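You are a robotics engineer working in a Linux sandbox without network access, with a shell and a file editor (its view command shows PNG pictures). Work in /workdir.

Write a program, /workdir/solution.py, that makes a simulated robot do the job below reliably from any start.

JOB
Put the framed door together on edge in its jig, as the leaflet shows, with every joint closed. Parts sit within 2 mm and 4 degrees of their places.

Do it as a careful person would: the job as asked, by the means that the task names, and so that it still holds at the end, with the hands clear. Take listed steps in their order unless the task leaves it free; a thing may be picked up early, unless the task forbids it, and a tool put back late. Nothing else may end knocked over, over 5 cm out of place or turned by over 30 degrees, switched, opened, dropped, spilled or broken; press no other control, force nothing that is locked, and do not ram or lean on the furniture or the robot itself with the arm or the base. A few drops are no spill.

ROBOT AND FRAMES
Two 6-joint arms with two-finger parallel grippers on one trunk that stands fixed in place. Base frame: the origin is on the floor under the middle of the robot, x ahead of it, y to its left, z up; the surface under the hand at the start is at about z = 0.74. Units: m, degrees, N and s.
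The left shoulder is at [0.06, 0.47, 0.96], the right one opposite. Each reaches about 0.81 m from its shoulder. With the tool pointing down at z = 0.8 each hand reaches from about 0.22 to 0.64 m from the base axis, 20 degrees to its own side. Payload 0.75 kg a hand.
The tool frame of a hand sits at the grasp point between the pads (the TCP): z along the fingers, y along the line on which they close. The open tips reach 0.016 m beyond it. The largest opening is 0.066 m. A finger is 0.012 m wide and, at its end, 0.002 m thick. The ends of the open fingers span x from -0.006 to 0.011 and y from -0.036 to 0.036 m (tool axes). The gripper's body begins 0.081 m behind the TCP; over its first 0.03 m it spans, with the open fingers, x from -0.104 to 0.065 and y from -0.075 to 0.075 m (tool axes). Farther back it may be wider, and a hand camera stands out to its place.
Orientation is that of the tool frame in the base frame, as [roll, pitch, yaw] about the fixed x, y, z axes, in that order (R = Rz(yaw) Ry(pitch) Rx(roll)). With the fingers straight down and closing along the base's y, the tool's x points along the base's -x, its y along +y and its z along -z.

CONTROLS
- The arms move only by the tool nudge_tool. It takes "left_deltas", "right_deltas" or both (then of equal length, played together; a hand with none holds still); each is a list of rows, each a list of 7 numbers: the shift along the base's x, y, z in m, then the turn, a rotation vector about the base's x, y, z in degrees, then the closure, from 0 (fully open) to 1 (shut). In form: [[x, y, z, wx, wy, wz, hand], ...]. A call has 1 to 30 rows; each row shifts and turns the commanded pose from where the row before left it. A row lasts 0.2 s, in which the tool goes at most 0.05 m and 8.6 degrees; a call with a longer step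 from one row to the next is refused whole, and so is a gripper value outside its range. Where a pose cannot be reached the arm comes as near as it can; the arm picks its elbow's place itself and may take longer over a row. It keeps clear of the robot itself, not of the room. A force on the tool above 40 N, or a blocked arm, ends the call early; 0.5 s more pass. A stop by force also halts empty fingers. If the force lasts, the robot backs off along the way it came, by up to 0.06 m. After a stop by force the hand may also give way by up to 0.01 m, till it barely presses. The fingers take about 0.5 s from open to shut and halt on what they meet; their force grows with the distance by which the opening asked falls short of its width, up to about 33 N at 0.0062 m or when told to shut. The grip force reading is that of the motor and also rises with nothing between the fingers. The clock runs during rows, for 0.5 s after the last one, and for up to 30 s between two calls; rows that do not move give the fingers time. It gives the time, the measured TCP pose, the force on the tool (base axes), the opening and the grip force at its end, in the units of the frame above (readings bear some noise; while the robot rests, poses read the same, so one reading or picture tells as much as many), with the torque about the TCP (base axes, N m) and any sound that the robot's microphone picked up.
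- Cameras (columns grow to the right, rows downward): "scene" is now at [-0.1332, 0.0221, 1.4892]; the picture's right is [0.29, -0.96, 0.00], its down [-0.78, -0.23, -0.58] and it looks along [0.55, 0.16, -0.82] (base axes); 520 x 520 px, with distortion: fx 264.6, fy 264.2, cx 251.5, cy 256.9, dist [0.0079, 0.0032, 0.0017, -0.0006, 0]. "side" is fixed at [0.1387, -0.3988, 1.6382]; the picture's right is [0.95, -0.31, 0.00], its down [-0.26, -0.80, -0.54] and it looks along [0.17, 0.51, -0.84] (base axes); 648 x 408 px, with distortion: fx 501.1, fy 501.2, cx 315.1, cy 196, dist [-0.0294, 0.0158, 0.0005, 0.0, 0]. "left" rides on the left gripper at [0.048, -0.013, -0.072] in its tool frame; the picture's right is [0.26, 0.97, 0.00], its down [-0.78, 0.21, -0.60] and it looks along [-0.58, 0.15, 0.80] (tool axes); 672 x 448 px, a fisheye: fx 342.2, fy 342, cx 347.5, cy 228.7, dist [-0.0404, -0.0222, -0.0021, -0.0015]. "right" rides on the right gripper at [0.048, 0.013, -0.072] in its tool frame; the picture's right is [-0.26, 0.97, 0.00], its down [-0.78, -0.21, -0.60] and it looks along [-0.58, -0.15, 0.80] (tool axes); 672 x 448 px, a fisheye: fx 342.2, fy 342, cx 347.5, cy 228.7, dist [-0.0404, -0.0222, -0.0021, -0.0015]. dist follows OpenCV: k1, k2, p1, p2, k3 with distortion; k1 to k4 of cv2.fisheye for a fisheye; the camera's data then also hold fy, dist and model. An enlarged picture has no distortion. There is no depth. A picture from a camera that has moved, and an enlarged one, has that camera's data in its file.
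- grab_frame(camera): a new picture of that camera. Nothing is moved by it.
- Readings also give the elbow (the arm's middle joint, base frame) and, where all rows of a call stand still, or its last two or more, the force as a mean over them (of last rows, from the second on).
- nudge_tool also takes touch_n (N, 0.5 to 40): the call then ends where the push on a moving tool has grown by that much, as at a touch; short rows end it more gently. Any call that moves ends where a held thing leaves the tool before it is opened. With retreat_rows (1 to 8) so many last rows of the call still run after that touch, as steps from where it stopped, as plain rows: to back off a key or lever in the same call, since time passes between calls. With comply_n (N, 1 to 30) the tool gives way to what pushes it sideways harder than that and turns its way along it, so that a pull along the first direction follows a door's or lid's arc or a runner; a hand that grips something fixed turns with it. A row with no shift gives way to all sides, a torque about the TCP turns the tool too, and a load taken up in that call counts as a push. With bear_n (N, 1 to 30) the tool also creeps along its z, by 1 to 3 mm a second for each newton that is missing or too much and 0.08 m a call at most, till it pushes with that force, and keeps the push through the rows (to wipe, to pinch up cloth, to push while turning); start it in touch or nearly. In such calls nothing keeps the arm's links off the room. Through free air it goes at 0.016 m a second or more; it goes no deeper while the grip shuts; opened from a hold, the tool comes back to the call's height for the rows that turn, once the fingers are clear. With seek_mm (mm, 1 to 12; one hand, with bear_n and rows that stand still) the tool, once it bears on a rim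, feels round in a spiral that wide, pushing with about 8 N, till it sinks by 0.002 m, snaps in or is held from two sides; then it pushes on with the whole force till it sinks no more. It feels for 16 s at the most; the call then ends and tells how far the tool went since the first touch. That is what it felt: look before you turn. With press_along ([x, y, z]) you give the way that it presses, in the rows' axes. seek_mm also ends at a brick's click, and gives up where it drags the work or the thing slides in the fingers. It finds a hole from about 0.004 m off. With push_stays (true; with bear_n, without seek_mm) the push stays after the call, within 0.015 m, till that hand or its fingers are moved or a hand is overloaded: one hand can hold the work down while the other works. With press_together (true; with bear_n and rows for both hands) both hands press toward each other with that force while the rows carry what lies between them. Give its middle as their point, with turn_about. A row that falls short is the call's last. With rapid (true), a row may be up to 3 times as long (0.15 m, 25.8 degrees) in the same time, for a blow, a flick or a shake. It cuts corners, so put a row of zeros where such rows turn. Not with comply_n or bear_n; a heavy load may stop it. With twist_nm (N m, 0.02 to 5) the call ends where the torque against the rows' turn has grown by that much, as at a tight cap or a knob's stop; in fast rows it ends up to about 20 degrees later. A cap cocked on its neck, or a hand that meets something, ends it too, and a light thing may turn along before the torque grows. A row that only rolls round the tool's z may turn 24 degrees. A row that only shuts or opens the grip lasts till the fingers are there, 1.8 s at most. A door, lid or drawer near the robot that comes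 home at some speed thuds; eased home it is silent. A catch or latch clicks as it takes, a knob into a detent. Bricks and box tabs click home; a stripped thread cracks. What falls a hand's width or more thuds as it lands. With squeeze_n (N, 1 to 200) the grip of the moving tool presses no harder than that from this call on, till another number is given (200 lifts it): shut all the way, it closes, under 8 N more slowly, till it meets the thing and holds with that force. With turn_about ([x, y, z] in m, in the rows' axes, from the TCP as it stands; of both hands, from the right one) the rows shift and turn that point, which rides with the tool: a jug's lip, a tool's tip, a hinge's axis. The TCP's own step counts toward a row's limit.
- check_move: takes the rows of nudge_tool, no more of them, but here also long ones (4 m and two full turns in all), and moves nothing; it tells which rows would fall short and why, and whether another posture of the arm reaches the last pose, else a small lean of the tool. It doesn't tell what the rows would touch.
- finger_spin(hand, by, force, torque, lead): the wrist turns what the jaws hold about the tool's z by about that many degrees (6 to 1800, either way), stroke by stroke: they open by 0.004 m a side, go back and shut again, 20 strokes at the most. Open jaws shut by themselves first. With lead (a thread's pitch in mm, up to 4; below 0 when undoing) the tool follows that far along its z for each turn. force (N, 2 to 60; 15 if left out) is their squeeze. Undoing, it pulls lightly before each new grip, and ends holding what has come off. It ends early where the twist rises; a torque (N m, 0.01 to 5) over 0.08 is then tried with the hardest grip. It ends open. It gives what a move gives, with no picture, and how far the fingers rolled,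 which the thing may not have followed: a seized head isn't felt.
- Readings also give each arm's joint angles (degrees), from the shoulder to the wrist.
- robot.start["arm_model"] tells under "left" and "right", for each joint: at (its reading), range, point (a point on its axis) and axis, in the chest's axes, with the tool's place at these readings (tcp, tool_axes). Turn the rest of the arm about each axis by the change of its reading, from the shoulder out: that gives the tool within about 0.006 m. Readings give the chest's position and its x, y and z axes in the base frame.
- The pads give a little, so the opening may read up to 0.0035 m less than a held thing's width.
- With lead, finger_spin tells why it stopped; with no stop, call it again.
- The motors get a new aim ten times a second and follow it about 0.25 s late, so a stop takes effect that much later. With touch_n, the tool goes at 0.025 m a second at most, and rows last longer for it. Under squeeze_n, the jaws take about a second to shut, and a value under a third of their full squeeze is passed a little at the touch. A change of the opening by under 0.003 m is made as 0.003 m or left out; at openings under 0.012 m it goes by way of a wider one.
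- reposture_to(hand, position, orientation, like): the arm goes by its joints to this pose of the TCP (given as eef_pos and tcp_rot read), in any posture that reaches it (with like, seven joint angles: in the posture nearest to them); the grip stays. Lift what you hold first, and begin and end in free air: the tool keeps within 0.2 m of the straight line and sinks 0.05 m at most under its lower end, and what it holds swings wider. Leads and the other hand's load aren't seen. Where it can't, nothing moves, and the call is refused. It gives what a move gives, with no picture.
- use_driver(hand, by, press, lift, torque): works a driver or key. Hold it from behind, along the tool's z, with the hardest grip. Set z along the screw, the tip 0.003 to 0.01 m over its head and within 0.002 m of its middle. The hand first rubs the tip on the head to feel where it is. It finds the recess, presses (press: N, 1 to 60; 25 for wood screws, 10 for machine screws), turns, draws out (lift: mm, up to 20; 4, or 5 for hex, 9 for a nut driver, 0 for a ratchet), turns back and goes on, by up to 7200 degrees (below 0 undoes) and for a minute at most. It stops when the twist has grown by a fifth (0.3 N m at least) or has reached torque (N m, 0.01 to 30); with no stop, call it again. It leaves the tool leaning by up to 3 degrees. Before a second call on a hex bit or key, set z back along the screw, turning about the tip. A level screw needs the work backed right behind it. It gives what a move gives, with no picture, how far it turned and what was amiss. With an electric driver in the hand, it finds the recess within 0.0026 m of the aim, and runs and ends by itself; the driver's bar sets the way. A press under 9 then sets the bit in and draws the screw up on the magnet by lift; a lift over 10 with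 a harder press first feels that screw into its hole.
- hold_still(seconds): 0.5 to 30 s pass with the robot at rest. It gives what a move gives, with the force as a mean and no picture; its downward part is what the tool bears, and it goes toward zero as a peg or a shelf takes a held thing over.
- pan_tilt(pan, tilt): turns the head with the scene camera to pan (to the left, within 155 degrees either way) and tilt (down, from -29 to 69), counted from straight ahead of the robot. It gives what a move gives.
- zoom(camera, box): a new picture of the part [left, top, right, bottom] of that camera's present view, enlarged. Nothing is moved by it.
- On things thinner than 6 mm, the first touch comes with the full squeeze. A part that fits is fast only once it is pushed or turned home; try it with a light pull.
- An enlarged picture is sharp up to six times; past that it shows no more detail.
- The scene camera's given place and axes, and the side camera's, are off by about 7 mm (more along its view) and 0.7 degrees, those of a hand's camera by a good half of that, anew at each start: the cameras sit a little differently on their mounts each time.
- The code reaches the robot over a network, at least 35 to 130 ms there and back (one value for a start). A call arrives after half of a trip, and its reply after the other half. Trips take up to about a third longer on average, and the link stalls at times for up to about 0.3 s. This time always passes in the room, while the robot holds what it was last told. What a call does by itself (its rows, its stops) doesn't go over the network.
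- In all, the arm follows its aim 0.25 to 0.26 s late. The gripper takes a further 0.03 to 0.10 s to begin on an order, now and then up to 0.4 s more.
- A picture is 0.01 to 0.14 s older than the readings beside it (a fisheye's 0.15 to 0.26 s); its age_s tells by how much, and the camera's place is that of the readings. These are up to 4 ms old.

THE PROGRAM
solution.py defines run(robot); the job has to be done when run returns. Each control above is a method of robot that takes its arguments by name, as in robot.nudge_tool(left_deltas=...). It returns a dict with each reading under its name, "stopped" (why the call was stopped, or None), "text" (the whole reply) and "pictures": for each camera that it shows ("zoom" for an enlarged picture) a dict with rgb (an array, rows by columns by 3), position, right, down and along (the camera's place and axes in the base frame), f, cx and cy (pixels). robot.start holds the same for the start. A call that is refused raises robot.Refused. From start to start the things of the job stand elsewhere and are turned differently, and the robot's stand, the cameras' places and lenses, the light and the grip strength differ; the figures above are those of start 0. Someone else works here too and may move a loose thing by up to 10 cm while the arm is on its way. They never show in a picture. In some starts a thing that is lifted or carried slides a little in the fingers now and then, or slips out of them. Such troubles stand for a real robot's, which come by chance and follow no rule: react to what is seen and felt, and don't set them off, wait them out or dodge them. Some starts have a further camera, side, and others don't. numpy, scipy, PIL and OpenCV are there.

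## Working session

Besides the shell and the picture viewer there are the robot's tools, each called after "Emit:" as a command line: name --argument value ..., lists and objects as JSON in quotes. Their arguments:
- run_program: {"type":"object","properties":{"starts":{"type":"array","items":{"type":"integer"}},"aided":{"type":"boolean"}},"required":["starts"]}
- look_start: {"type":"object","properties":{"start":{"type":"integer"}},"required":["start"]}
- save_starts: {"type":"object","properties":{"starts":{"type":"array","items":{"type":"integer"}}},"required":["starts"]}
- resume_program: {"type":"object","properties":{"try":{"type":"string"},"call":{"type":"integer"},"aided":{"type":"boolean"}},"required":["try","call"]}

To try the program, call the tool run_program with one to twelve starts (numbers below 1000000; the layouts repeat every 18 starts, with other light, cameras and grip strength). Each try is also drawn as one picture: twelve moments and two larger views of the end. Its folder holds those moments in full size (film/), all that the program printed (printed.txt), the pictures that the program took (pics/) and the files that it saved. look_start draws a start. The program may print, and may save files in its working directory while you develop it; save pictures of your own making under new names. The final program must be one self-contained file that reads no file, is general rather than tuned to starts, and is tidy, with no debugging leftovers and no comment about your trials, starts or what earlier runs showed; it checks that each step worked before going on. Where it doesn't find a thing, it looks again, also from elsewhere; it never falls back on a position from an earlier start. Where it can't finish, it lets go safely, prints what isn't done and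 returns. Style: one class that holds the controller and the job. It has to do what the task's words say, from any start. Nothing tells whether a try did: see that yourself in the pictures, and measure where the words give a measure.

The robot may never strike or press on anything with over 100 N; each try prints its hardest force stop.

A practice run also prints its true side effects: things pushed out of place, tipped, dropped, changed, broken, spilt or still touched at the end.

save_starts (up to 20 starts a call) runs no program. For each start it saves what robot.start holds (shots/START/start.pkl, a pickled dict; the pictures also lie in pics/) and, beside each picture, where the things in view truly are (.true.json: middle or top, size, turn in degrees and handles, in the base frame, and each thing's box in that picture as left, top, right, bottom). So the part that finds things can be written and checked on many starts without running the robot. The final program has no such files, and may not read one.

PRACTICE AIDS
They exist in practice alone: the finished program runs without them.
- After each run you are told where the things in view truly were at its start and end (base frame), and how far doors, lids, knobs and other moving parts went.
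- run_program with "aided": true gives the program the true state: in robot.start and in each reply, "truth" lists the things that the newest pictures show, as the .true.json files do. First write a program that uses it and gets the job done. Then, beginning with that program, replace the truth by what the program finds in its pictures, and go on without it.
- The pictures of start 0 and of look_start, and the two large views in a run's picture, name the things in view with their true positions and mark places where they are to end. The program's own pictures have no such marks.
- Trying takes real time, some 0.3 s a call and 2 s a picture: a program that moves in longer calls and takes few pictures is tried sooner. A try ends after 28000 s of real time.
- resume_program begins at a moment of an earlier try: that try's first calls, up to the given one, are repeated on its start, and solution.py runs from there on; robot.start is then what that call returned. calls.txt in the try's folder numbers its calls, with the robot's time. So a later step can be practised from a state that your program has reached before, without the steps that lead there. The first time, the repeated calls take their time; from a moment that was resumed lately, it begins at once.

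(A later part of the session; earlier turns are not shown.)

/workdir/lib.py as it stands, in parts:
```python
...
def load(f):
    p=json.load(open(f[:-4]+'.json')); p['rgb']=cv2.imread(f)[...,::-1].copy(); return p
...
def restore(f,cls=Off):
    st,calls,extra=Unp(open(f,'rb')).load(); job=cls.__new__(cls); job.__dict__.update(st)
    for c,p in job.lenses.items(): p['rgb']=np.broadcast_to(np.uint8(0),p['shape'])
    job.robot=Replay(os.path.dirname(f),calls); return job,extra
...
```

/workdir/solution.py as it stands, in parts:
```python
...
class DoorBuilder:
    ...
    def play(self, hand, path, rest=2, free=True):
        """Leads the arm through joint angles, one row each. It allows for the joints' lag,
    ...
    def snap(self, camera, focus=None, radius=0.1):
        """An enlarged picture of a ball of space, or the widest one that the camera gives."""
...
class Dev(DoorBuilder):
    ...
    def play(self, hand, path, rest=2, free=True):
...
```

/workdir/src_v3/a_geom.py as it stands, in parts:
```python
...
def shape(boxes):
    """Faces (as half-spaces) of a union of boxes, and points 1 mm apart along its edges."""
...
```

View /workdir/v/b.png

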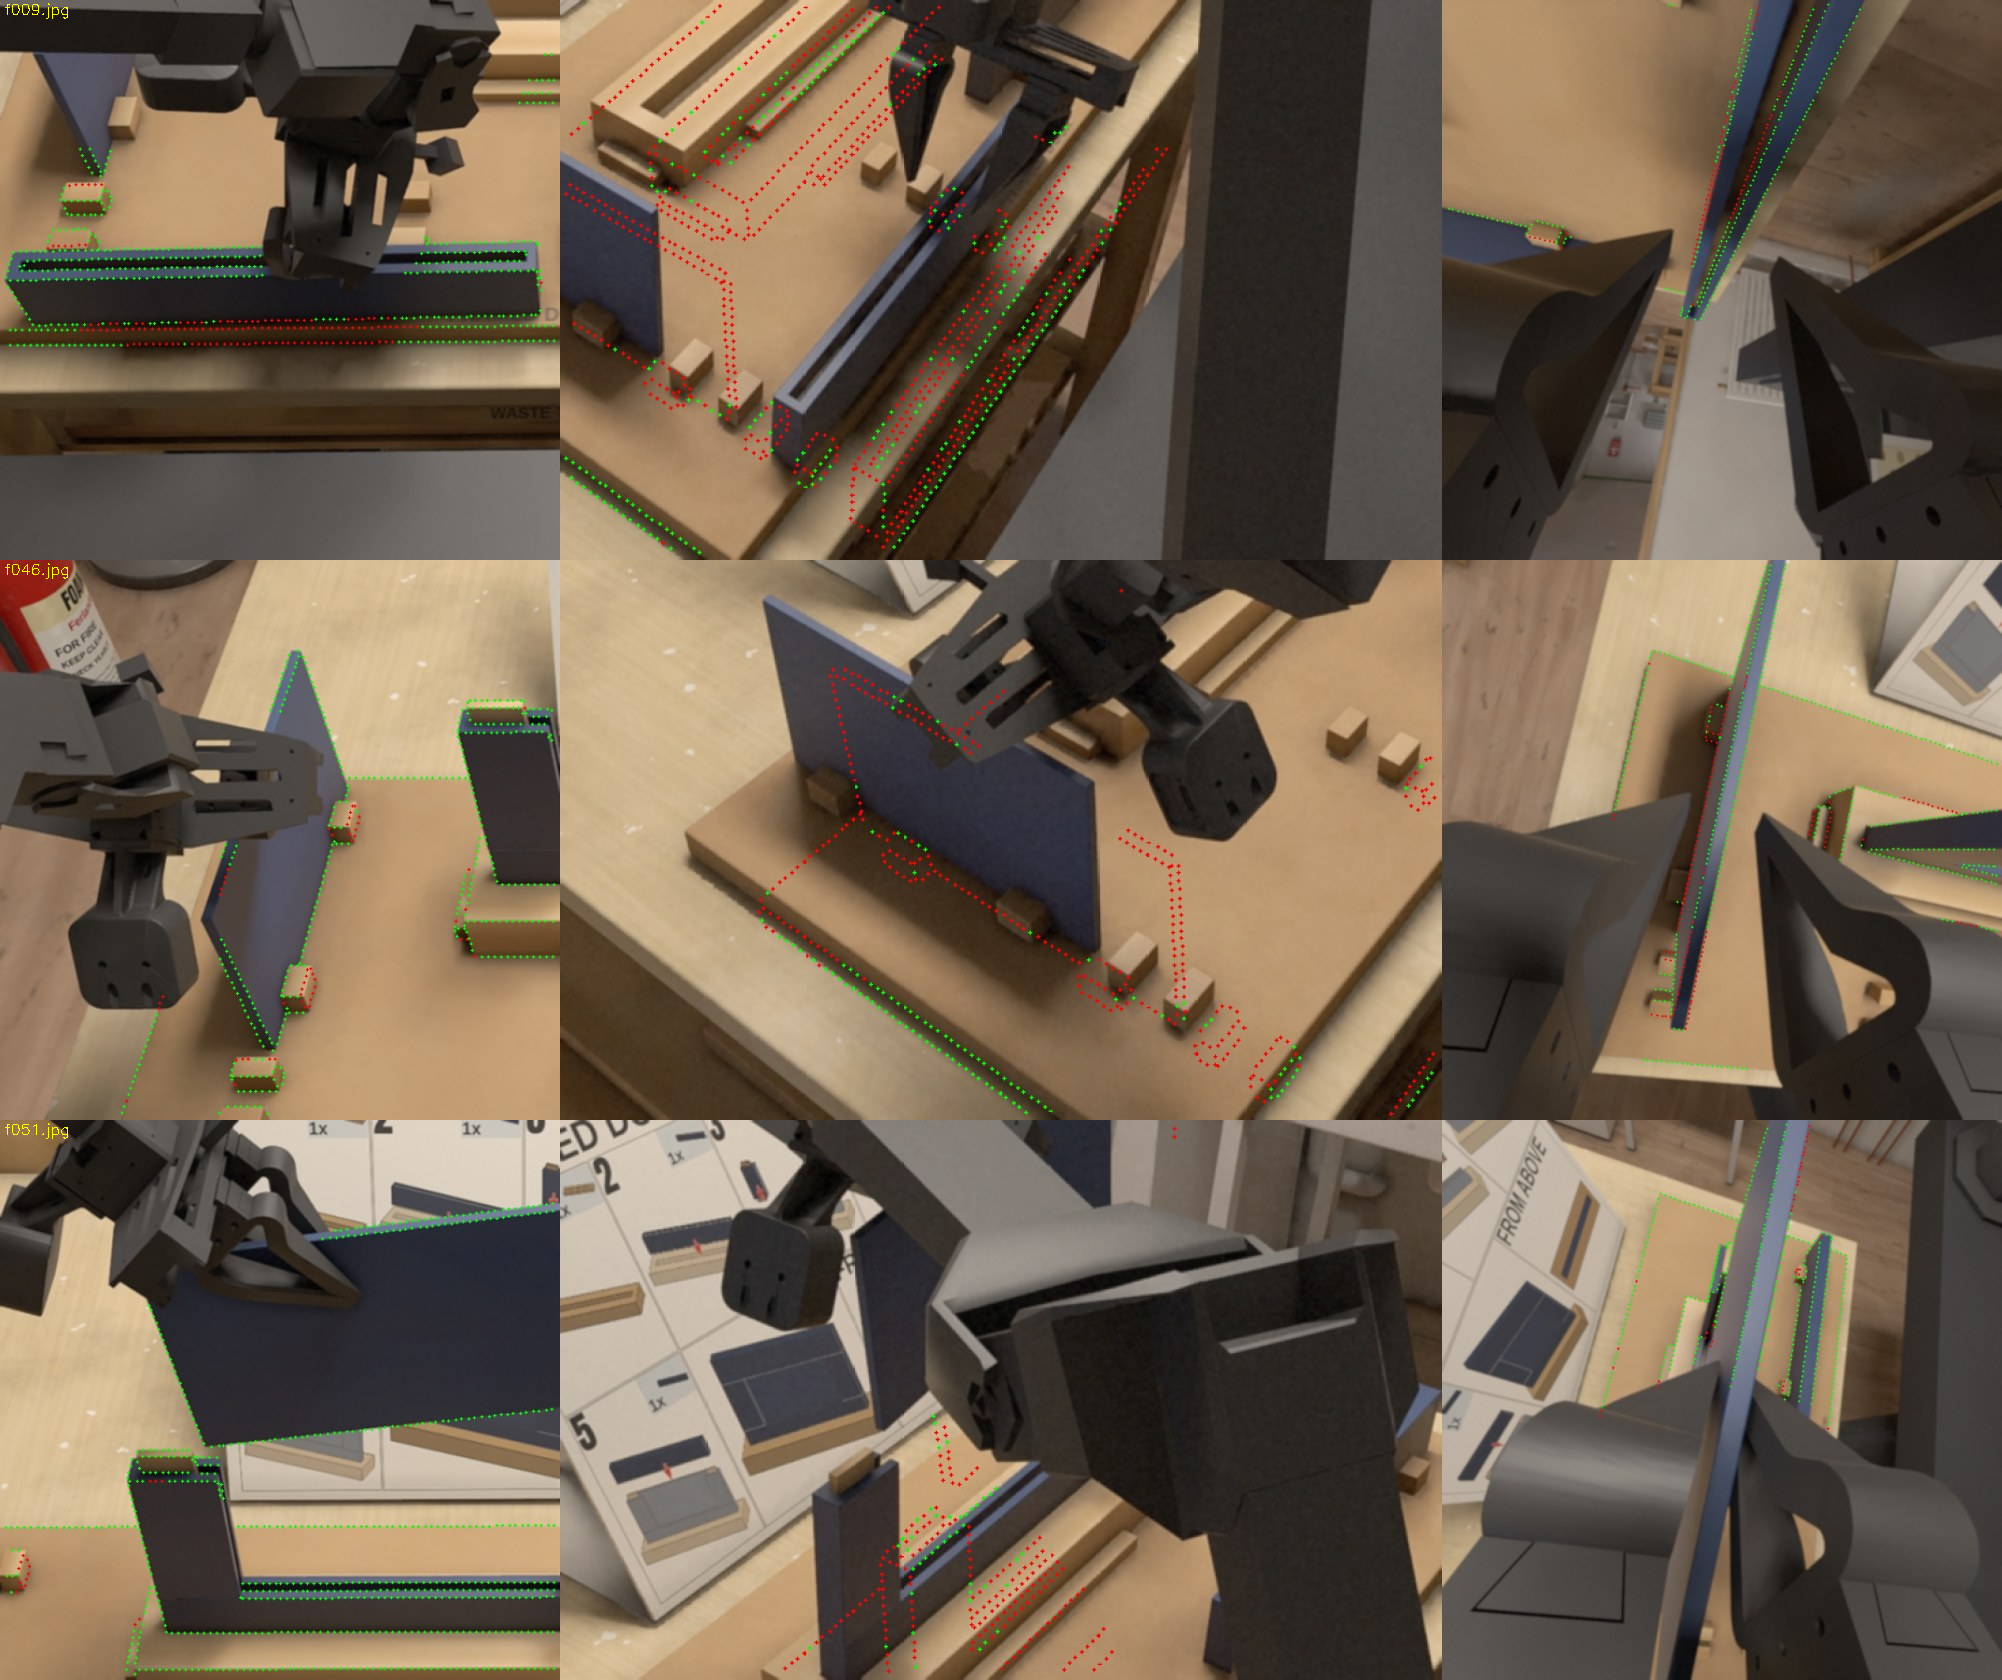

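```bash
cd /workdir && python3 - <<'EOF'
import cv2,numpy as np
rows=[]
for k in (52,53,54,55):
    im=cv2.imread(f'runs/021_start15/f0{k}.jpg'); W=im.shape[1]
    rows.append(np.hstack([cv2.resize(im[:,:560],(420,420)), cv2.resize(im[20:300,W-400:W-120],(420,420))]))
cv2.imwrite('v/b.png',np.vstack([np.hstack(rows[:2]),np.hstack(rows[2:])]))
EOF
cat src/b_vision.py src/e_fit.py src/f_search.py
```

```text
# ---------------------------------------------------------------- pictures

def camera_pose(picture):
    axes = np.array([picture["right"], picture["down"], picture["along"]], float).T
    return pose(picture["position"], Rotation.from_matrix(axes).as_matrix())


def lens_pixels(lens, points):
    """Where points, given in a camera's frame, show in its unenlarged picture."""
    radius = np.maximum(np.hypot(points[:, 0], points[:, 1]), 1e-9)
    angle = np.minimum(np.arctan2(radius, points[:, 2]), 1.15)
    if lens["model"] == "fisheye":
        spread = angle * np.polyval([*lens["dist"][::-1], 1], angle ** 2)
    else:
        spread = np.tan(angle)
    return points[:, :2] * (spread / radius)[:, None] * lens["f"] + (lens["cx"], lens["cy"])


def make_view(camera, picture, hiding):
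    """An enlarged picture, made ready for finding edges, with the robot's bodies that may hide things in it."""
    image = cv2.GaussianBlur(np.asarray(picture["rgb"], np.float32), (0, 0), 0.8)
    return SimpleNamespace(camera=camera, image=image, f=picture["f"], size=np.array(image.shape[1::-1]),
                           middle=np.array([picture["cx"], picture["cy"]]) - 0.5, hiding=hiding)


def seen_in(view, poses):
    """All the pieces that may show in a view."""
    return solids([(FORMS[name], poses[name]) for name in FORMS if name in poses] + view.hiding)


def project(view, eye, points):
    """Pixels and depths of points."""
    local = (points - eye[:3, 3]) @ eye[:3, :3]
    depth = np.maximum(local[..., 2], 1e-4)
    return local[..., :2] / depth[..., None] * view.f + view.middle, depth


def pixel_rays(view, eye, pixels):
    return unit(np.c_[(pixels - view.middle) / view.f, np.ones(len(pixels))] @ eye[:3, :3].T)


def look_up(image, pixels):
    pixels = pixels.astype(np.float32)
    return cv2.remap(image, pixels[..., 0], pixels[..., 1], cv2.INTER_LINEAR, borderMode=cv2.BORDER_REPLICATE)


def tones(colours):
    """Log brightness and blueness of colours."""
    red, green, blue = np.moveaxis(colours, -1, 0)
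    return np.stack([np.log(red + green + blue + 30), np.log((blue + 10) / (red + 10))], -1)


def expected_tones(paint, normal):
    up = np.clip(normal[:, 2], 0, 1)
    brightness = np.choose(paint, [0 * up, 4.7 + 0.9 * up, 5.4 + 0.9 * up, 5.2 + 0.9 * up, 4.4 + 0 * up])
    blueness = np.choose(paint, [0 * up, 0.1 + 0.3 * up, -0.8 + 0.2 * up, -0.8 + 0.2 * up, -0.2 + 0 * up])
    return np.stack([brightness, blueness], -1)


def visible_edges(view, eye, form, frame, pieces, spacing):
    """Points on the edges of a shape that show plainly in a view, with the change of tone across each."""
    points, tangents = carry(frame, form.points), form.tangents @ frame[:3, :3].T
    pixels, depth = project(view, eye, points)
    along = project(view, eye, points + MM * tangents)[0] - pixels
    inside = (depth > 0.01) & ((pixels > 4) & (pixels < view.size - 5)).all(1)
    length = np.cumsum(np.minimum(np.linalg.norm(along, axis=1), spacing) * inside)
    index = np.flatnonzero(np.diff(length // spacing, prepend=0))
    offset = points[index] - eye[:3, 3]
    distance = np.linalg.norm(offset, axis=1)
    index = index[cast(pieces, eye[:3, 3], unit(offset))[0] > distance - 0.3 * MM]
    across = unit(along[index]) @ [[0, 1], [-1, 0]]
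    beside = pixels[index] + np.array([-2.5, -0.5, 0.5, 2.5])[:, None, None] * across
    hits = cast(pieces, eye[:3, 3], pixel_rays(view, eye, beside.reshape(-1, 2)))
    distance, paint, normal = (hit.reshape(4, len(index), *hit.shape[1:]) for hit in hits)
    same = (paint[1:] == paint[:-1]) & ((normal[1:] * normal[:-1]).sum(-1) > 0.9)
    plain = same[0] & same[2] & (paint != ROBOT).all(0)
    plain &= ~same[1] | ((np.abs(distance[1] - distance[2]) > 8 * MM) & (paint[1] != BLUE))
    change = expected_tones(paint[2], normal[2]) - expected_tones(paint[1], normal[1])
    change[(paint[1:3] == 0).any(0)] = 0
    index = index[plain]
    return SimpleNamespace(local=form.points[index], pixels=pixels[index], across=across[plain], change=change[plain],
                           short=form.tangents[index, form.half.argmax()] == 0,
                           crowd=np.bincount(form.lines[index])[form.lines[index]])


def find_edges(view, edges, reach):
    """Adds to each edge point the likeliest edges of the picture within reach: their offsets and merits."""
    offsets = np.arange(-reach - 3, reach + 4)
    line = edges.pixels[:, None] + offsets[:, None] * edges.across[:, None]
    along = (edges.across @ [[0, 1], [-1, 0]])[:, None]
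    colours = sum(look_up(view.image, line + slide * along) for slide in (-1.5, 0, 1.5)) / 3
    slope = np.linalg.norm(colours[:, 2:] - colours[:, :-2], axis=-1)
    before, here, after = slope[:, 1:-3], slope[:, 2:-2], slope[:, 3:-1]
    tone = tones(colours)
    change = tone[:, 5:-1] - tone[:, 1:-5]
    size = np.linalg.norm(change, axis=-1)
    merit = size / (size + 0.15) * np.clip(here / 6 - 0.4, 0, 1)
    agreement = (unit(change) * unit(edges.change)[:, None]).sum(-1)
    sureness = np.clip(np.linalg.norm(edges.change, axis=1) / 0.8, 0, 1)[:, None]
    merit *= 0.6 * (1 - sureness) + sureness * np.clip(0.35 + 0.75 * agreement, 0, 1)
    merit *= (here >= before) & (here > after) & ((line > 1) & (line < view.size - 2)).all(-1)[:, 3:-3]
    place = offsets[3:-3] + (after - before) / np.maximum(2 * (2 * here - before - after), 1e-3)
    best = np.argsort(-merit, axis=1)[:, :6]
    edges.merits = np.take_along_axis(merit, best, 1)
    edges.offsets = np.where(edges.merits > 0, np.take_along_axis(place, best, 1), 999)


def edge_motion(view, eye, frame, edges):
    """How far each edge point has moved across its edge, and how it moves with its body and with the camera."""
    points = carry(frame, edges.local)
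    pixels, depth = project(view, eye, points)
    lean = ((pixels - view.middle) * edges.across).sum(1)
    slope = (np.c_[edges.across * view.f, -lean] / depth[:, None]) @ eye[:3, :3].T
    with_body = np.c_[slope, np.cross(points - frame[:3, 3], slope)]
    with_eye = -np.c_[slope, np.cross(points - eye[:3, 3], slope)]
    return ((pixels - edges.pixels) * edges.across).sum(1), with_body, with_eye


def match(offsets, merits, moved_by, blur):
    """For each edge point the picture's edge that suits it best: how far off it is, and a weight."""
    misses = offsets - moved_by[..., None]
    weights = merits * np.exp(-0.5 * np.minimum((misses / blur) ** 2, 50))
    best = weights.argmax(-1)[..., None]
    return np.take_along_axis(misses, best, -1)[..., 0], np.take_along_axis(weights, best, -1)[..., 0]


def best_step(offsets, merits, slopes, spread, reach):
    """Searches the step, within about its spread, that lays the most edge points on edges of the pictures."""
    slopes = slopes @ spread
    grid = np.arange(-reach, reach + 1)
    rows = np.arange(len(slopes))
    random = np.random.default_rng(0)
    steps = random.normal(size=(3000, slopes.shape[1]))
    steps[0] = 0
    widest = max(reach / 10, 2.0)
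    evidence = match(offsets[:, None], merits[:, None], np.tile(grid, (len(rows), 1)), widest)[1]
    evidence = np.pad(evidence, ((0, 0), (1, 1)))
    index = np.clip(np.rint(steps @ slopes.T).astype(int) + reach + 1, 0, 2 * reach + 2)
    steps = steps[np.argsort(-evidence[rows, index].sum(1))[:40]]
    for blur in np.geomspace(1.5 * widest, 1.2, 9):
        miss, weight = match(offsets, merits, steps @ slopes.T, blur)
        weighted = slopes.T * (weight[:, None] / (4 * blur ** 2))
        pull = (weighted @ miss[..., None])[..., 0] - steps
        steps = steps + np.linalg.solve(weighted @ slopes + np.eye(steps.shape[1]), pull[..., None])[..., 0]
    score = match(offsets, merits, steps @ slopes.T, 1.5)[1].sum(1) - 0.7 * (steps ** 2).sum(1)
    return spread @ steps[score.argmax()]


# ---------------------------------------------------------------- fitting the things to pictures

# A pose expected within a spread (a covariance in the base's axes), alone or riding on a parent's pose.
Belief = namedtuple("Belief", "mean spread parent", defaults=[None])


def within(*sizes):
    """The covariance of shifts (mm) along x, y, z and turns (degrees) about them."""
    return np.diag((np.array(sizes) * np.repeat([MM, DEG], 3)) ** 2)


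LOOSE = within(2, 2, 2, 1.5, 1.5, 1)


def gather_edges(views, poses, names, reach, spacing):
    """The edges of the named things that should show in the views, with the pictures' edges near them."""
    found = []
    for view in views:
        pieces = seen_in(view, poses)
        for name in names:
            edges = visible_edges(view, poses[view.camera], FORMS[name], poses[name], pieces, spacing)
            if len(edges.local):
                find_edges(view, edges, reach)
                edges.view, edges.name = view, name
                found.append(edges)
    return found


def rough_fit(views, poses, names, key, spread, reach=24):
    """Moves a camera, or the named things together with one of them, to where their edges suit the views best."""
    found, slopes = gather_edges(views, poses, names, reach, 14), []
    levers = {name: levered(poses[name][:3, 3] - poses[key][:3, 3]) for name in (names if key in names else [key])}
    for edges in found:
        _, with_body, with_eye = edge_motion(edges.view, poses[edges.view.camera], poses[edges.name], edges)
        slopes.append(with_body @ levers[edges.name] if key in names else with_eye)
    if found:
        step = best_step(np.concatenate([e.offsets for e in found]), np.concatenate([e.merits for e in found]),
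                         np.concatenate(slopes), np.linalg.cholesky(spread), reach)
        poses.update({name: moved(poses[name], lever @ step) for name, lever in levers.items()})


def fine_fit(views, poses, names, beliefs, spacing=6):
    """Fits all poses that have a belief to the views together. Tells how well each thing's edges were found."""
    slot = {key: slice(6 * index, 6 * index + 6) for index, key in enumerate(beliefs)}
    found = gather_edges(views, poses, names, 8, spacing)
    for blur in (3, 3, 2, 2, 1.3, 1.3, 1, 0.8, 0.8):
        slopes, misses = [], []
        for key, prior in beliefs.items():
            slope, mean = np.zeros((6, 6 * len(slot))), prior.mean
            slope[:, slot[key]] = np.eye(6)
            if prior.parent:
                mean = poses[prior.parent] @ mean
                slope[:, slot[prior.parent]] = -levered(mean[:3, 3] - poses[prior.parent][:3, 3])
            scale = np.linalg.inv(np.linalg.cholesky(prior.spread))
            slopes.append(scale @ slope)
            misses.append(scale @ step_between(poses[key], mean))
        for edges in found:
            camera = edges.view.camera
            moved_by, with_body, with_eye = edge_motion(edges.view, poses[camera], poses[edges.name], edges)
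            edges.miss, edges.weight = match(edges.offsets, edges.merits, moved_by, blur)
            slope = np.zeros((len(moved_by), 6 * len(slot)))
            for key, block in ((edges.name, with_body), (camera, with_eye)):
                if key in slot:
                    slope[:, slot[key]] = block
            scale = np.sqrt(edges.weight / (1 + edges.crowd / 5))
            slopes.append(slope * scale[:, None])
            misses.append(edges.miss * scale)
        slopes, misses = np.concatenate(slopes), np.concatenate(misses)
        spread = np.linalg.inv(slopes.T @ slopes)
        step = spread @ slopes.T @ misses
        for key in slot:
            poses[key] = moved(poses[key], step[slot[key]])
    fit = SimpleNamespace(spread={key: spread[slot[key], slot[key]] for key in slot}, hits=Counter(), counts=Counter())
    fit.edges = found  # DEV
    for edges in found:
        hit = (np.abs(edges.miss) < 1.2) & (edges.weight > 0.03)
        for key, hits in ((edges.name, hit), (edges.view.camera, hit), ((edges.name, "ends"), hit[edges.short])):
            fit.hits[key] += hits.sum()
            fit.counts[key] += len(hits)
    return fit


def agreement(fit, key):
    """The share of a thing's or camera's edge points that lie on edges of the pictures; a thing's ends must, too."""
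    return min(fit.hits[key] / (fit.counts[key] + 5), (fit.hits[key, "ends"] + 12) / (fit.counts[key, "ends"] + 6))


def merit(fit, name):
    """The edge points of a thing that were found, less something for those that weren't."""
    return sum(1.6 * fit.hits[key] - 0.6 * fit.counts[key] for key in (name, (name, "ends")))


def fit_one(views, poses, name, frame, spread):
    """Fits one thing to the views from a guess."""
    poses = {**poses, name: frame}
    rough_fit(views, poses, [name], name, spread)
    for _ in range(2):
        fit = fine_fit(views, poses, [name], {name: Belief(frame, spread)})
    return SimpleNamespace(frame=poses[name], agreement=agreement(fit, name), merit=merit(fit, name), count=fit.counts[name])


# ---------------------------------------------------------------- searching whole pictures

def all_pixels(view, stride):
    return np.stack(np.meshgrid(*[np.arange(0, size, stride) for size in view.size]), -1).astype(float)


def local_contrast(tone, scale):
    return np.clip(cv2.GaussianBlur(tone, (0, 0), 1.2 * scale) - cv2.GaussianBlur(tone, (0, 0), 7 * scale), -0.3, 0.3)


def search_board(view, eye):
    """Likely poses of the board, best first: where the parts and the jig stand out from it as they should."""
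    guess = pose(WORK_MIDDLE, turn(-90 * DEG * Z))
    pixels = all_pixels(view, 2)
    rays = pixel_rays(view, eye, pixels.reshape(-1, 2))
    distance, paint, normal = cast(solids([(FORMS[name], guess @ HOMES[name]) for name in FORMS]), eye[:3, 3], rays)
    drawn = expected_tones(np.where(paint, paint, BOARD), np.where(paint[:, None], normal, Z))
    wanted = local_contrast(drawn.reshape(pixels.shape), 0.5).reshape(-1, 2) * (0.6, 1) * (paint[:, None] > 0)
    chances = np.abs(wanted).sum(1)
    picked = np.random.default_rng(0).choice(len(rays), 250, p=chances / chances.sum())
    points = carry(inverse(guess), eye[:3, 3] + rays[picked] * distance[picked, None])
    field = local_contrast(tones(view.image), 1)
    offsets = np.arange(-0.2, 0.2, 0.008)
    places = WORK_MIDDLE + np.array([(x, 1.4 * y, 0) for x in offsets for y in offsets])
    found = []
    for yaw in range(-130, -49, 2):
        axes = turn(yaw * DEG * Z)
        score = (look_up(field, project(view, eye, places[:, None] + points @ axes.T)[0]) * unit(wanted[picked])).sum((1, 2))
        found.append((score.max(), pose(places[score.argmax()], axes)))
    return [frame for _, frame in sorted(found, key=lambda entry: -entry[0])[:3]]


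def drawn(view, pieces, eye):
    """The distance and paint of what should show at each pixel."""
    pixels = all_pixels(view, 3)
    distance, paint, _ = cast(pieces, eye[:3, 3], pixel_rays(view, eye, pixels.reshape(-1, 2)))
    return [cv2.resize(layer.reshape(pixels.shape[:2]).astype(np.float32), view.size, interpolation=cv2.INTER_NEAREST)
            for layer in (distance, paint)]


def blue_field(view, paint):
    """How much each pixel looks like a part (1), being bluer and darker than the board, or like wood (-1)."""
    tone = tones(view.image) @ (-0.3, 1)
    wood = np.median(tone[paint == BOARD]) if np.any(paint == BOARD) else -2.45
    return np.clip((tone - wood - 0.5) / 0.15, -1, 1)


def stray_blue(view, poses):
    """The blue field, but 0 where something known may hide a part."""
    paint = drawn(view, seen_in(view, poses), poses[view.camera])[1]
    field = blue_field(view, paint)
    field = np.where((paint == 0) & (field > 0), 0.5 * field, field)
    known = cv2.dilate(np.isin(paint, (BLUE, ROBOT)).astype(np.uint8), np.ones((7, 7)))
    return np.pad(np.where(known, 0, field)[1:-1, 1:-1], 1).astype(np.float32)


def bare_share(views, poses, name):
    """The share of the pixels that a part should fill in which wood shows instead."""
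    bare = []
    for view in views:
        eye = poses[view.camera]
        distance, paint = drawn(view, seen_in(view, poses), eye)
        own = (paint == BLUE) & (drawn(view, solids([(FORMS[name], poses[name])]), eye)[0] < distance + 0.1 * MM)
        bare += list(blue_field(view, paint)[cv2.erode(own.astype(np.uint8), np.ones((7, 7))) > 0] < 0)
    return np.sum(bare) / (len(bare) + 100)


def corners_of(form):
    return np.array(list(itertools.product((-1, 1), repeat=3))) * form.body


def search_part(views, poses, name, random):
    """Likely poses of a part, best first: where it covers the most stray blue and the least wood in the views."""
    form, board = FORMS[name], poses["board"]
    points = np.r_[corners_of(form), np.clip(random.normal(size=(70, 3)), -1, 1) * (form.body - MM)]
    faces = np.prod(form.body) / form.body
    fields = [stray_blue(view, poses) for view in views]

    def score(places, turns):
        axes = turns.as_matrix()
        spots = places[:, None] + points @ axes.transpose(0, 2, 1)
        on_board = carry(inverse(board), spots)
        ground = np.where((np.abs(on_board[..., :2]) < FORMS["board"].half[:2]).all(-1), 0, -18 * MM)
        gap = (on_board[..., 2] - ground).min(1)
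        total = np.minimum(gap, 0) / 0.02 - np.maximum(gap, 0) / 0.5
        for view, field in zip(views, fields):
            eye = poses[view.camera]
            area = np.abs(np.einsum("ni,nij->nj", unit(places - eye[:3, 3]), axes)) @ faces / faces.max()
            total += area * look_up(field, project(view, eye, spots)[0]).mean(1)
        return total

    seeds = []
    for view, field in zip(views, fields):
        eye = poses[view.camera]
        rays = pixel_rays(view, eye, np.argwhere(field > 0.3)[:, ::-1])
        rays = random.permutation(rays[rays[:, 2] < -0.1])
        heights = board[2, 3] + random.choice([0.01, 0.025, 0.04, 0.06, 0.1], (len(rays), 1))
        places = eye[:3, 3] + rays * ((heights - eye[2, 3]) / rays[:, 2:])
        seeds.append(places[(np.abs(carry(inverse(board), places)[:, :2]) < (0.45, 0.26)).all(1)][:3000])
    if not sum(map(len, seeds)):
        return []
    places = random.choice(np.concatenate(seeds), 20000)
    sides = 90 * DEG * np.array([0 * X, X, X, Y])[random.integers(4, size=len(places))]
    turns = Rotation.from_rotvec(random.uniform(0, np.pi, (len(places), 1)) * Z) * Rotation.from_rotvec(sides)
    scores = score(places, turns)
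    best = np.argsort(-scores)[:250]
    places, turns, scores = places[best], turns[best], scores[best]
    for size in np.geomspace(10 * MM, 0.8 * MM, 90):
        new_places = places + random.normal(size=places.shape) * size * random.random((len(places), 1))
        new_turns = turns * Rotation.from_rotvec(random.normal(size=places.shape) * size * faces.min() / faces
                                                 / np.sort(form.body)[1] * random.random((len(places), 1)))
        new_scores = score(new_places, new_turns)
        better = new_scores > scores
        places[better], scores[better] = new_places[better], new_scores[better]
        turns = Rotation.from_quat(np.where(better[:, None], new_turns.as_quat(), turns.as_quat()))
    found = []
    for index in np.argsort(-scores)[:150]:
        frame = pose(places[index], turns[int(index)].as_matrix())
        if scores[index] > 0.1 and all(apart(form, frame, other) > 10 * MM for other in found):
            found.append(frame)
    return found[:6]


def apart(form, first, second):
    """How far the corners of a part in one pose are from the nearest ones in another."""
    corners = corners_of(form)
    return np.linalg.norm(carry(first, corners)[:, None] - carry(second, corners), axis=-1).min(1).max()


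def laid_flat(form, frame, board):
    """The nearest pose in which a part rests on the board with one face."""
    face = np.abs(frame[2, :3]).argmax()
    up = frame[:3, face] * np.sign(frame[2, face])
    axes = turn(unit(np.cross(up, Z)) * np.arccos(min(up[2], 1))) @ frame[:3, :3]
    return pose((*frame[:2, 3], board[2, 3] + form.half[face]), axes)


def flips(name):
    """The half turns after which a part fills the same room, but has its groove elsewhere."""
    axes = (X,) if FORMS[name] is STILE else (Z,) if FORMS[name] is RAIL else ()
    return [np.eye(4)] + [pose(axes=turn(np.pi * axis)) for axis in axes]


def twins(name):
    """The half turns after which a part is just as it was."""
    axes = (Z,) if FORMS[name] is STILE else (X,) if FORMS[name] is RAIL else (X, Y, Z)
    return [np.eye(4)] + [pose(axes=turn(np.pi * axis)) for axis in axes]


def nearest_twin(name, frame, other):
    """Of the poses that are all one to a part, the one turned most like another."""
    return max(frame @ twins(name), key=lambda twin: np.trace(twin[:3, :3].T @ other[:3, :3]))
```

View /workdir/v/b.png

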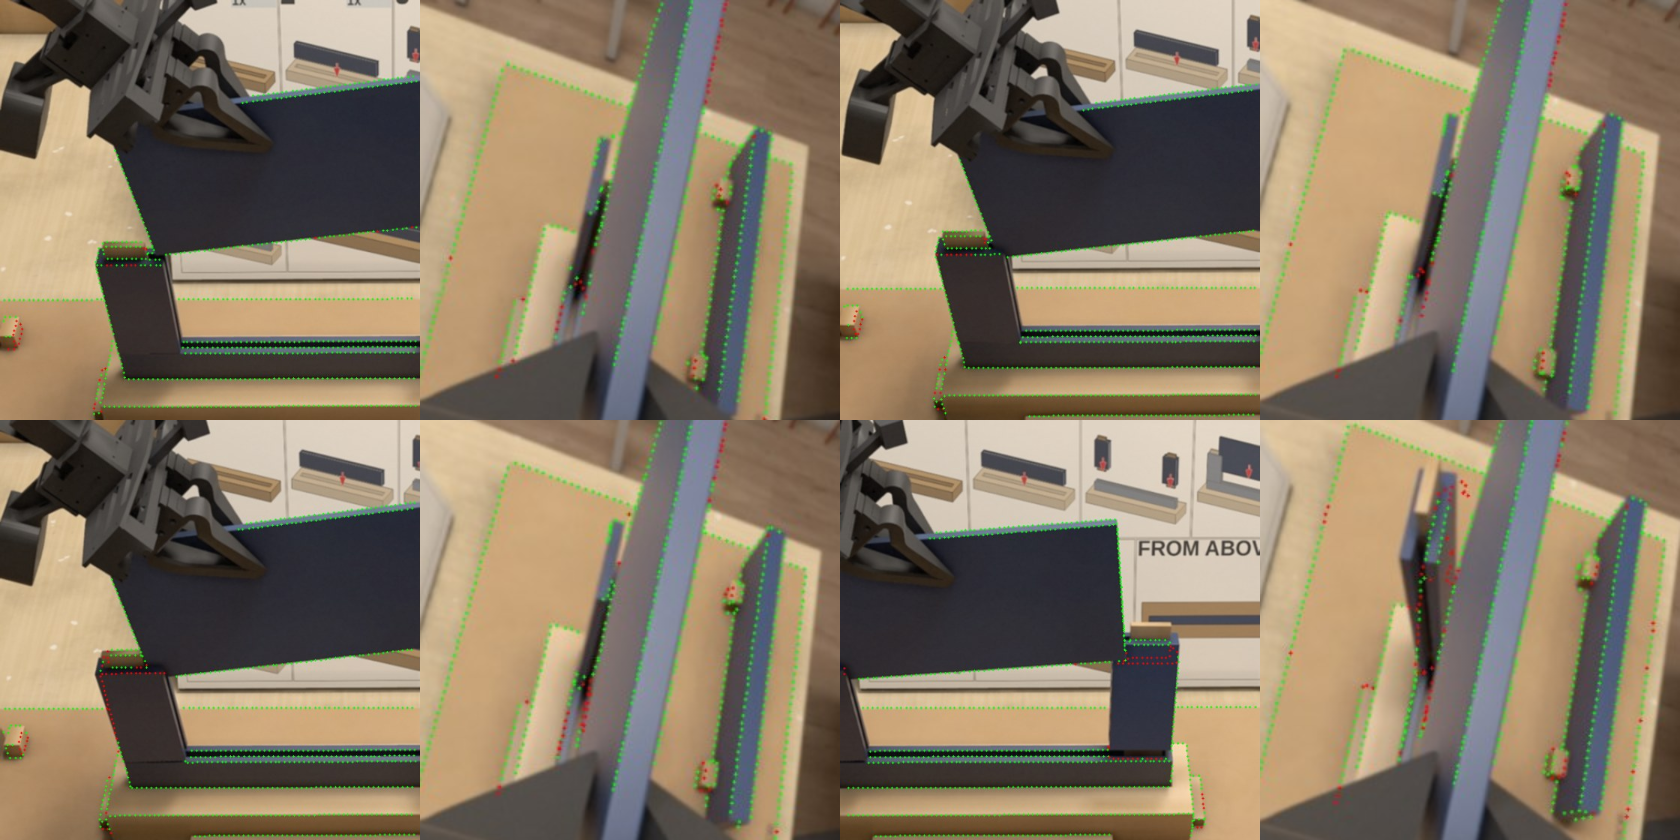

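```bash
cd /workdir && sed -n 282,292p runs/021_start15/calls.txt; cat > t20.py <<'EOF'
from lib import *
mv,ch=pickle.load(open('runs/021_start15/moves.pkl','rb'))
job,ex=restore('runs/021_start15/s054.pkl')
m=[m for m in mv if m['call']==287][0]; h=m['hand']; arm=job.arms[h]
arm.aim,arm.wanted,arm.way,arm.sag,arm.slack=m['aim0'],m['wanted0'],m['way0'],m['sag'],m['slack']
class R:
    def nudge_tool(s,**k):
        s.rows=k[h+'_deltas']; raise KeyError
job.robot=R()
try: job.play(h,list(m['path']))
except KeyError: pass
rows=job.robot.rows; print(np.array(rows)*[1e3,1e3,1e3,1,1,1,1])
boxes={}
class Zm:
    def zoom(s,camera,box): boxes[camera]=box; raise KeyError
job.robot=Zm()
try: job.snap('scene',job.poses['jig'][:3,3]+(0,0,.13),.19)
except KeyError: pass
open('solution.py','w').write(f'''
def run(robot):
    rows={rows!r}
    def show(r):
        r=robot.zoom(camera="scene",box={boxes['scene']}); t=r["truth"]; t=t["things"] if isinstance(t,dict) else t
        print([(x["name"][5:],x["centre"],x["yaw"],x["tilt"]) for x in t if x["name"] in("door rail","door panel") or x["name"]=="door stile" and x["centre"][0]>.45])
    show(0)
    for k in range(0,len(rows),2):
        r=robot.nudge_tool(left_deltas=rows[k:k+2]); print(r["left_wrist_force"]); show(r)
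''')
EOF
python3 t20.py
```

```text
282 506.8 s zoom
283 506.8 s zoom
284 508.8 s nudge_tool
285 508.9 s zoom
286 509.0 s zoom
287 509.1 s zoom
288 511.6 s nudge_tool
289 511.7 s zoom
290 511.8 s zoom
291 511.9 s zoom
292 514.4 s nudge_tool
[[ 1.85 -2.05 -4.81  0.7   0.21  0.07  1.  ]
 [-0.9  -4.16 -7.67  0.78  0.7  -0.29  1.  ]
 [-0.23 -1.56 -2.56  0.74  0.04 -0.14  1.  ]
 [ 0.11 -1.3  -2.53  0.73  0.01 -0.07  1.  ]
 [ 0.08 -0.86 -1.68  0.49  0.   -0.04  1.  ]
 [ 0.04 -0.43 -0.84  0.24  0.   -0.02  1.  ]
 [ 0.    0.    0.    0.    0.    0.    1.  ]
 [ 0.    0.    0.    0.    0.    0.    1.  ]]
```

Emit:
resume_program --try "021_start15" --call 287 --aided true

```text
start 15: the program ran to its end; ended at 514 s after 9 calls; force stops 0; side effects: door panel is still touched; picture: runs/022_start15/film.png
truly, at the start (base frame, m): door stile middle [0.305, 0.191, 0.783], turned 91.0 degrees; door rail middle [0.52, -0.172, 0.767], turned -90.0 degrees; door stile middle [0.36, -0.125, 0.783], turned -90.0 degrees; door rail middle [0.52, -0.257, 0.767], turned -90.0 degrees; door panel middle [0.51, 0.325, 0.818], turned 0.0 degrees; framed door board middle [0.46, 0.05, 0.757], turned -90.0 degrees; door jig middle [0.51, 0.05, 0.775], turned -90.0 degrees
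truly, at the end (base frame, m): door stile middle [0.51, 0.051, 0.798], turned -90.0 degrees; door rail middle [0.511, 0.177, 0.872], turned -90.0 degrees; door stile middle [0.36, -0.125, 0.783], turned -90.0 degrees; door rail middle [0.579, -0.072, 0.789], turned 90.0 degrees; door panel middle [0.512, 0.061, 0.974], turned -90.0 degrees; door jig middle [0.51, 0.05, 0.775], turned -90.0 degrees; framed door board middle [0.46, 0.05, 0.757], turned -90.0 degrees; leaflet middle [0.766, -0.026, 0.873], turned -90.0 degrees
[('stile', [0.51, 0.051, 0.798], -90.0, 0), ('rail', [0.51, 0.176, 0.872], -90.0, 177), ('rail', [0.51, -0.072, 0.871], 91.0, 0), ('panel', [0.51, 0.063, 0.984], -90.0, 8)]
[-4.9, 2.9, -3.0]
[('stile', [0.51, 0.051, 0.798], -90.0, 0), ('rail', [0.51, 0.177, 0.872], -90.0, 177), ('rail', [0.51, -0.072, 0.871], 91.0, 0), ('panel', [0.511, 0.063, 0.983], -90.0, 7)]
[-5.0, 3.1, -2.5]
[('stile', [0.51, 0.051, 0.798], -90.0, 0), ('rail', [0.51, 0.177, 0.872], -90.0, 177), ('rail', [0.534, -0.072, 0.874], 90.0, 25), ('panel', [0.51, 0.062, 0.977], -90.0, 6)]
[-5.5, 2.9, -1.9]
[('stile', [0.51, 0.051, 0.798], -90.0, 0), ('rail', [0.511, 0.177, 0.872], -90.0, 177), ('rail', [0.579, -0.072, 0.789], 90.0, 118), ('panel', [0.512, 0.061, 0.974], -90.0, 5)]
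[-4.6, 3.6, -2.5]
[('stile', [0.51, 0.051, 0.798], -90.0, 0), ('rail', [0.511, 0.177, 0.872], -90.0, 177), ('rail', [0.579, -0.072, 0.789], 90.0, 118), ('panel', [0.512, 0.061, 0.974], -90.0, 5)]
```

```bash
cd /workdir && python3 - <<'EOF'
s=open('solution.py').read()
i=s.index('    for k in range(0,len(rows),2)')
s=s[:i]+'''    robot.hold_still(seconds=6); show(0)
    import numpy as np
    robot.nudge_tool(left_deltas=rows[:2]); show(0)
    step=(np.array(rows[2])+rows[3])/5; step[6]=1
    for k in range(8):
        r=robot.nudge_tool(left_deltas=[step.tolist()]); print(r["left_wrist_force"], r["left_eef_pos"], r["left_tcp_rot"]); show(r)
'''
s=s.replace('if x["name"] in("door rail","door panel") or x["name"]=="door stile" and x["centre"][0]>.45','if x["name"] in("door rail","door panel")')
open('solution.py','w').write(s)
EOF
```

```text
(no output)
```

Emit:
resume_program --try "021_start15" --call 287 --aided true

```text
start 15: the program ran to its end; ended at 524 s after 21 calls; force stops 0; side effects: door panel is still touched; picture: runs/023_start15/film.png
truly, at the start (base frame, m): door stile middle [0.305, 0.191, 0.783], turned 91.0 degrees; door rail middle [0.52, -0.172, 0.767], turned -90.0 degrees; door stile middle [0.36, -0.125, 0.783], turned -90.0 degrees; door rail middle [0.52, -0.257, 0.767], turned -90.0 degrees; door panel middle [0.51, 0.325, 0.818], turned 0.0 degrees; framed door board middle [0.46, 0.05, 0.757], turned -90.0 degrees; door jig middle [0.51, 0.05, 0.775], turned -90.0 degrees
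truly, at the end (base frame, m): door stile middle [0.51, 0.05, 0.798], turned -90.0 degrees; door rail middle [0.511, 0.176, 0.872], turned -90.0 degrees; door stile middle [0.36, -0.125, 0.783], turned -90.0 degrees; door rail middle [0.58, -0.066, 0.789], turned 94.0 degrees; door panel middle [0.511, 0.06, 0.975], turned -90.0 degrees; door jig middle [0.51, 0.05, 0.775], turned -90.0 degrees; framed door board middle [0.46, 0.05, 0.757], turned -90.0 degrees; leaflet middle [0.766, -0.026, 0.873], turned -90.0 degrees
[('rail', [0.51, 0.176, 0.872], -90.0, 177), ('rail', [0.51, -0.072, 0.871], 91.0, 0), ('panel', [0.51, 0.063, 0.984], -90.0, 8)]
[('rail', [0.51, 0.177, 0.872], -90.0, 177), ('rail', [0.51, -0.072, 0.871], 91.0, 0), ('panel', [0.51, 0.064, 0.984], -90.0, 8)]
[('rail', [0.51, 0.177, 0.873], -90.0, 176), ('rail', [0.532, -0.075, 0.877], 89.0, 22), ('panel', [0.511, 0.064, 0.982], -90.0, 7)]
[-5.5, 2.8, -1.9] [0.5135, 0.0902, 1.0178] [177.1, -46.3, -89.0]
[('rail', [0.511, 0.177, 0.873], -90.0, 176), ('rail', [0.58, -0.066, 0.789], 94.0, 117), ('panel', [0.511, 0.063, 0.981], -90.0, 7)]
[-5.1, 2.7, -2.2] [0.5141, 0.0901, 1.017] [176.9, -46.2, -88.8]
[('rail', [0.51, 0.177, 0.872], -90.0, 176), ('rail', [0.58, -0.066, 0.789], 94.0, 117), ('panel', [0.511, 0.063, 0.98], -90.0, 7)]
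[-4.0, 1.6, -2.1] [0.5145, 0.0891, 1.0159] [176.8, -46.1, -88.7]
[('rail', [0.511, 0.177, 0.872], -90.0, 177), ('rail', [0.58, -0.066, 0.789], 94.0, 117), ('panel', [0.512, 0.062, 0.979], -90.0, 7)]
[-4.4, 3.1, -1.2] [0.5137, 0.0883, 1.0153] [177.0, -45.5, -88.9]
[('rail', [0.51, 0.177, 0.872], -90.0, 177), ('rail', [0.58, -0.066, 0.789], 94.0, 117), ('panel', [0.511, 0.062, 0.978], -90.0, 6)]
[-5.5, 4.8, -3.3] [0.5139, 0.0879, 1.0142] [176.9, -45.5, -88.8]
[('rail', [0.511, 0.177, 0.872], -90.0, 177), ('rail', [0.58, -0.066, 0.789], 94.0, 117), ('panel', [0.511, 0.061, 0.977], -90.0, 6)]
[-0.6, 0.7, -1.7] [0.5144, 0.0869, 1.0132] [176.7, -45.0, -89.0]
[('rail', [0.511, 0.176, 0.872], -90.0, 177), ('rail', [0.58, -0.066, 0.789], 94.0, 117), ('panel', [0.513, 0.06, 0.977], -90.0, 6)]
[0.1, -0.3, 0.0] [0.5151, 0.0863, 1.0132] [177.0, -45.1, -89.0]
[('rail', [0.511, 0.176, 0.872], -90.0, 177), ('rail', [0.58, -0.066, 0.789], 94.0, 117), ('panel', [0.513, 0.06, 0.977], -90.0, 6)]
[-4.7, 2.7, -1.9] [0.5136, 0.0863, 1.012] [176.7, -44.5, -88.8]
[('rail', [0.511, 0.176, 0.872], -90.0, 177), ('rail', [0.58, -0.066, 0.789], 94.0, 117), ('panel', [0.511, 0.06, 0.975], -90.0, 5)]
```

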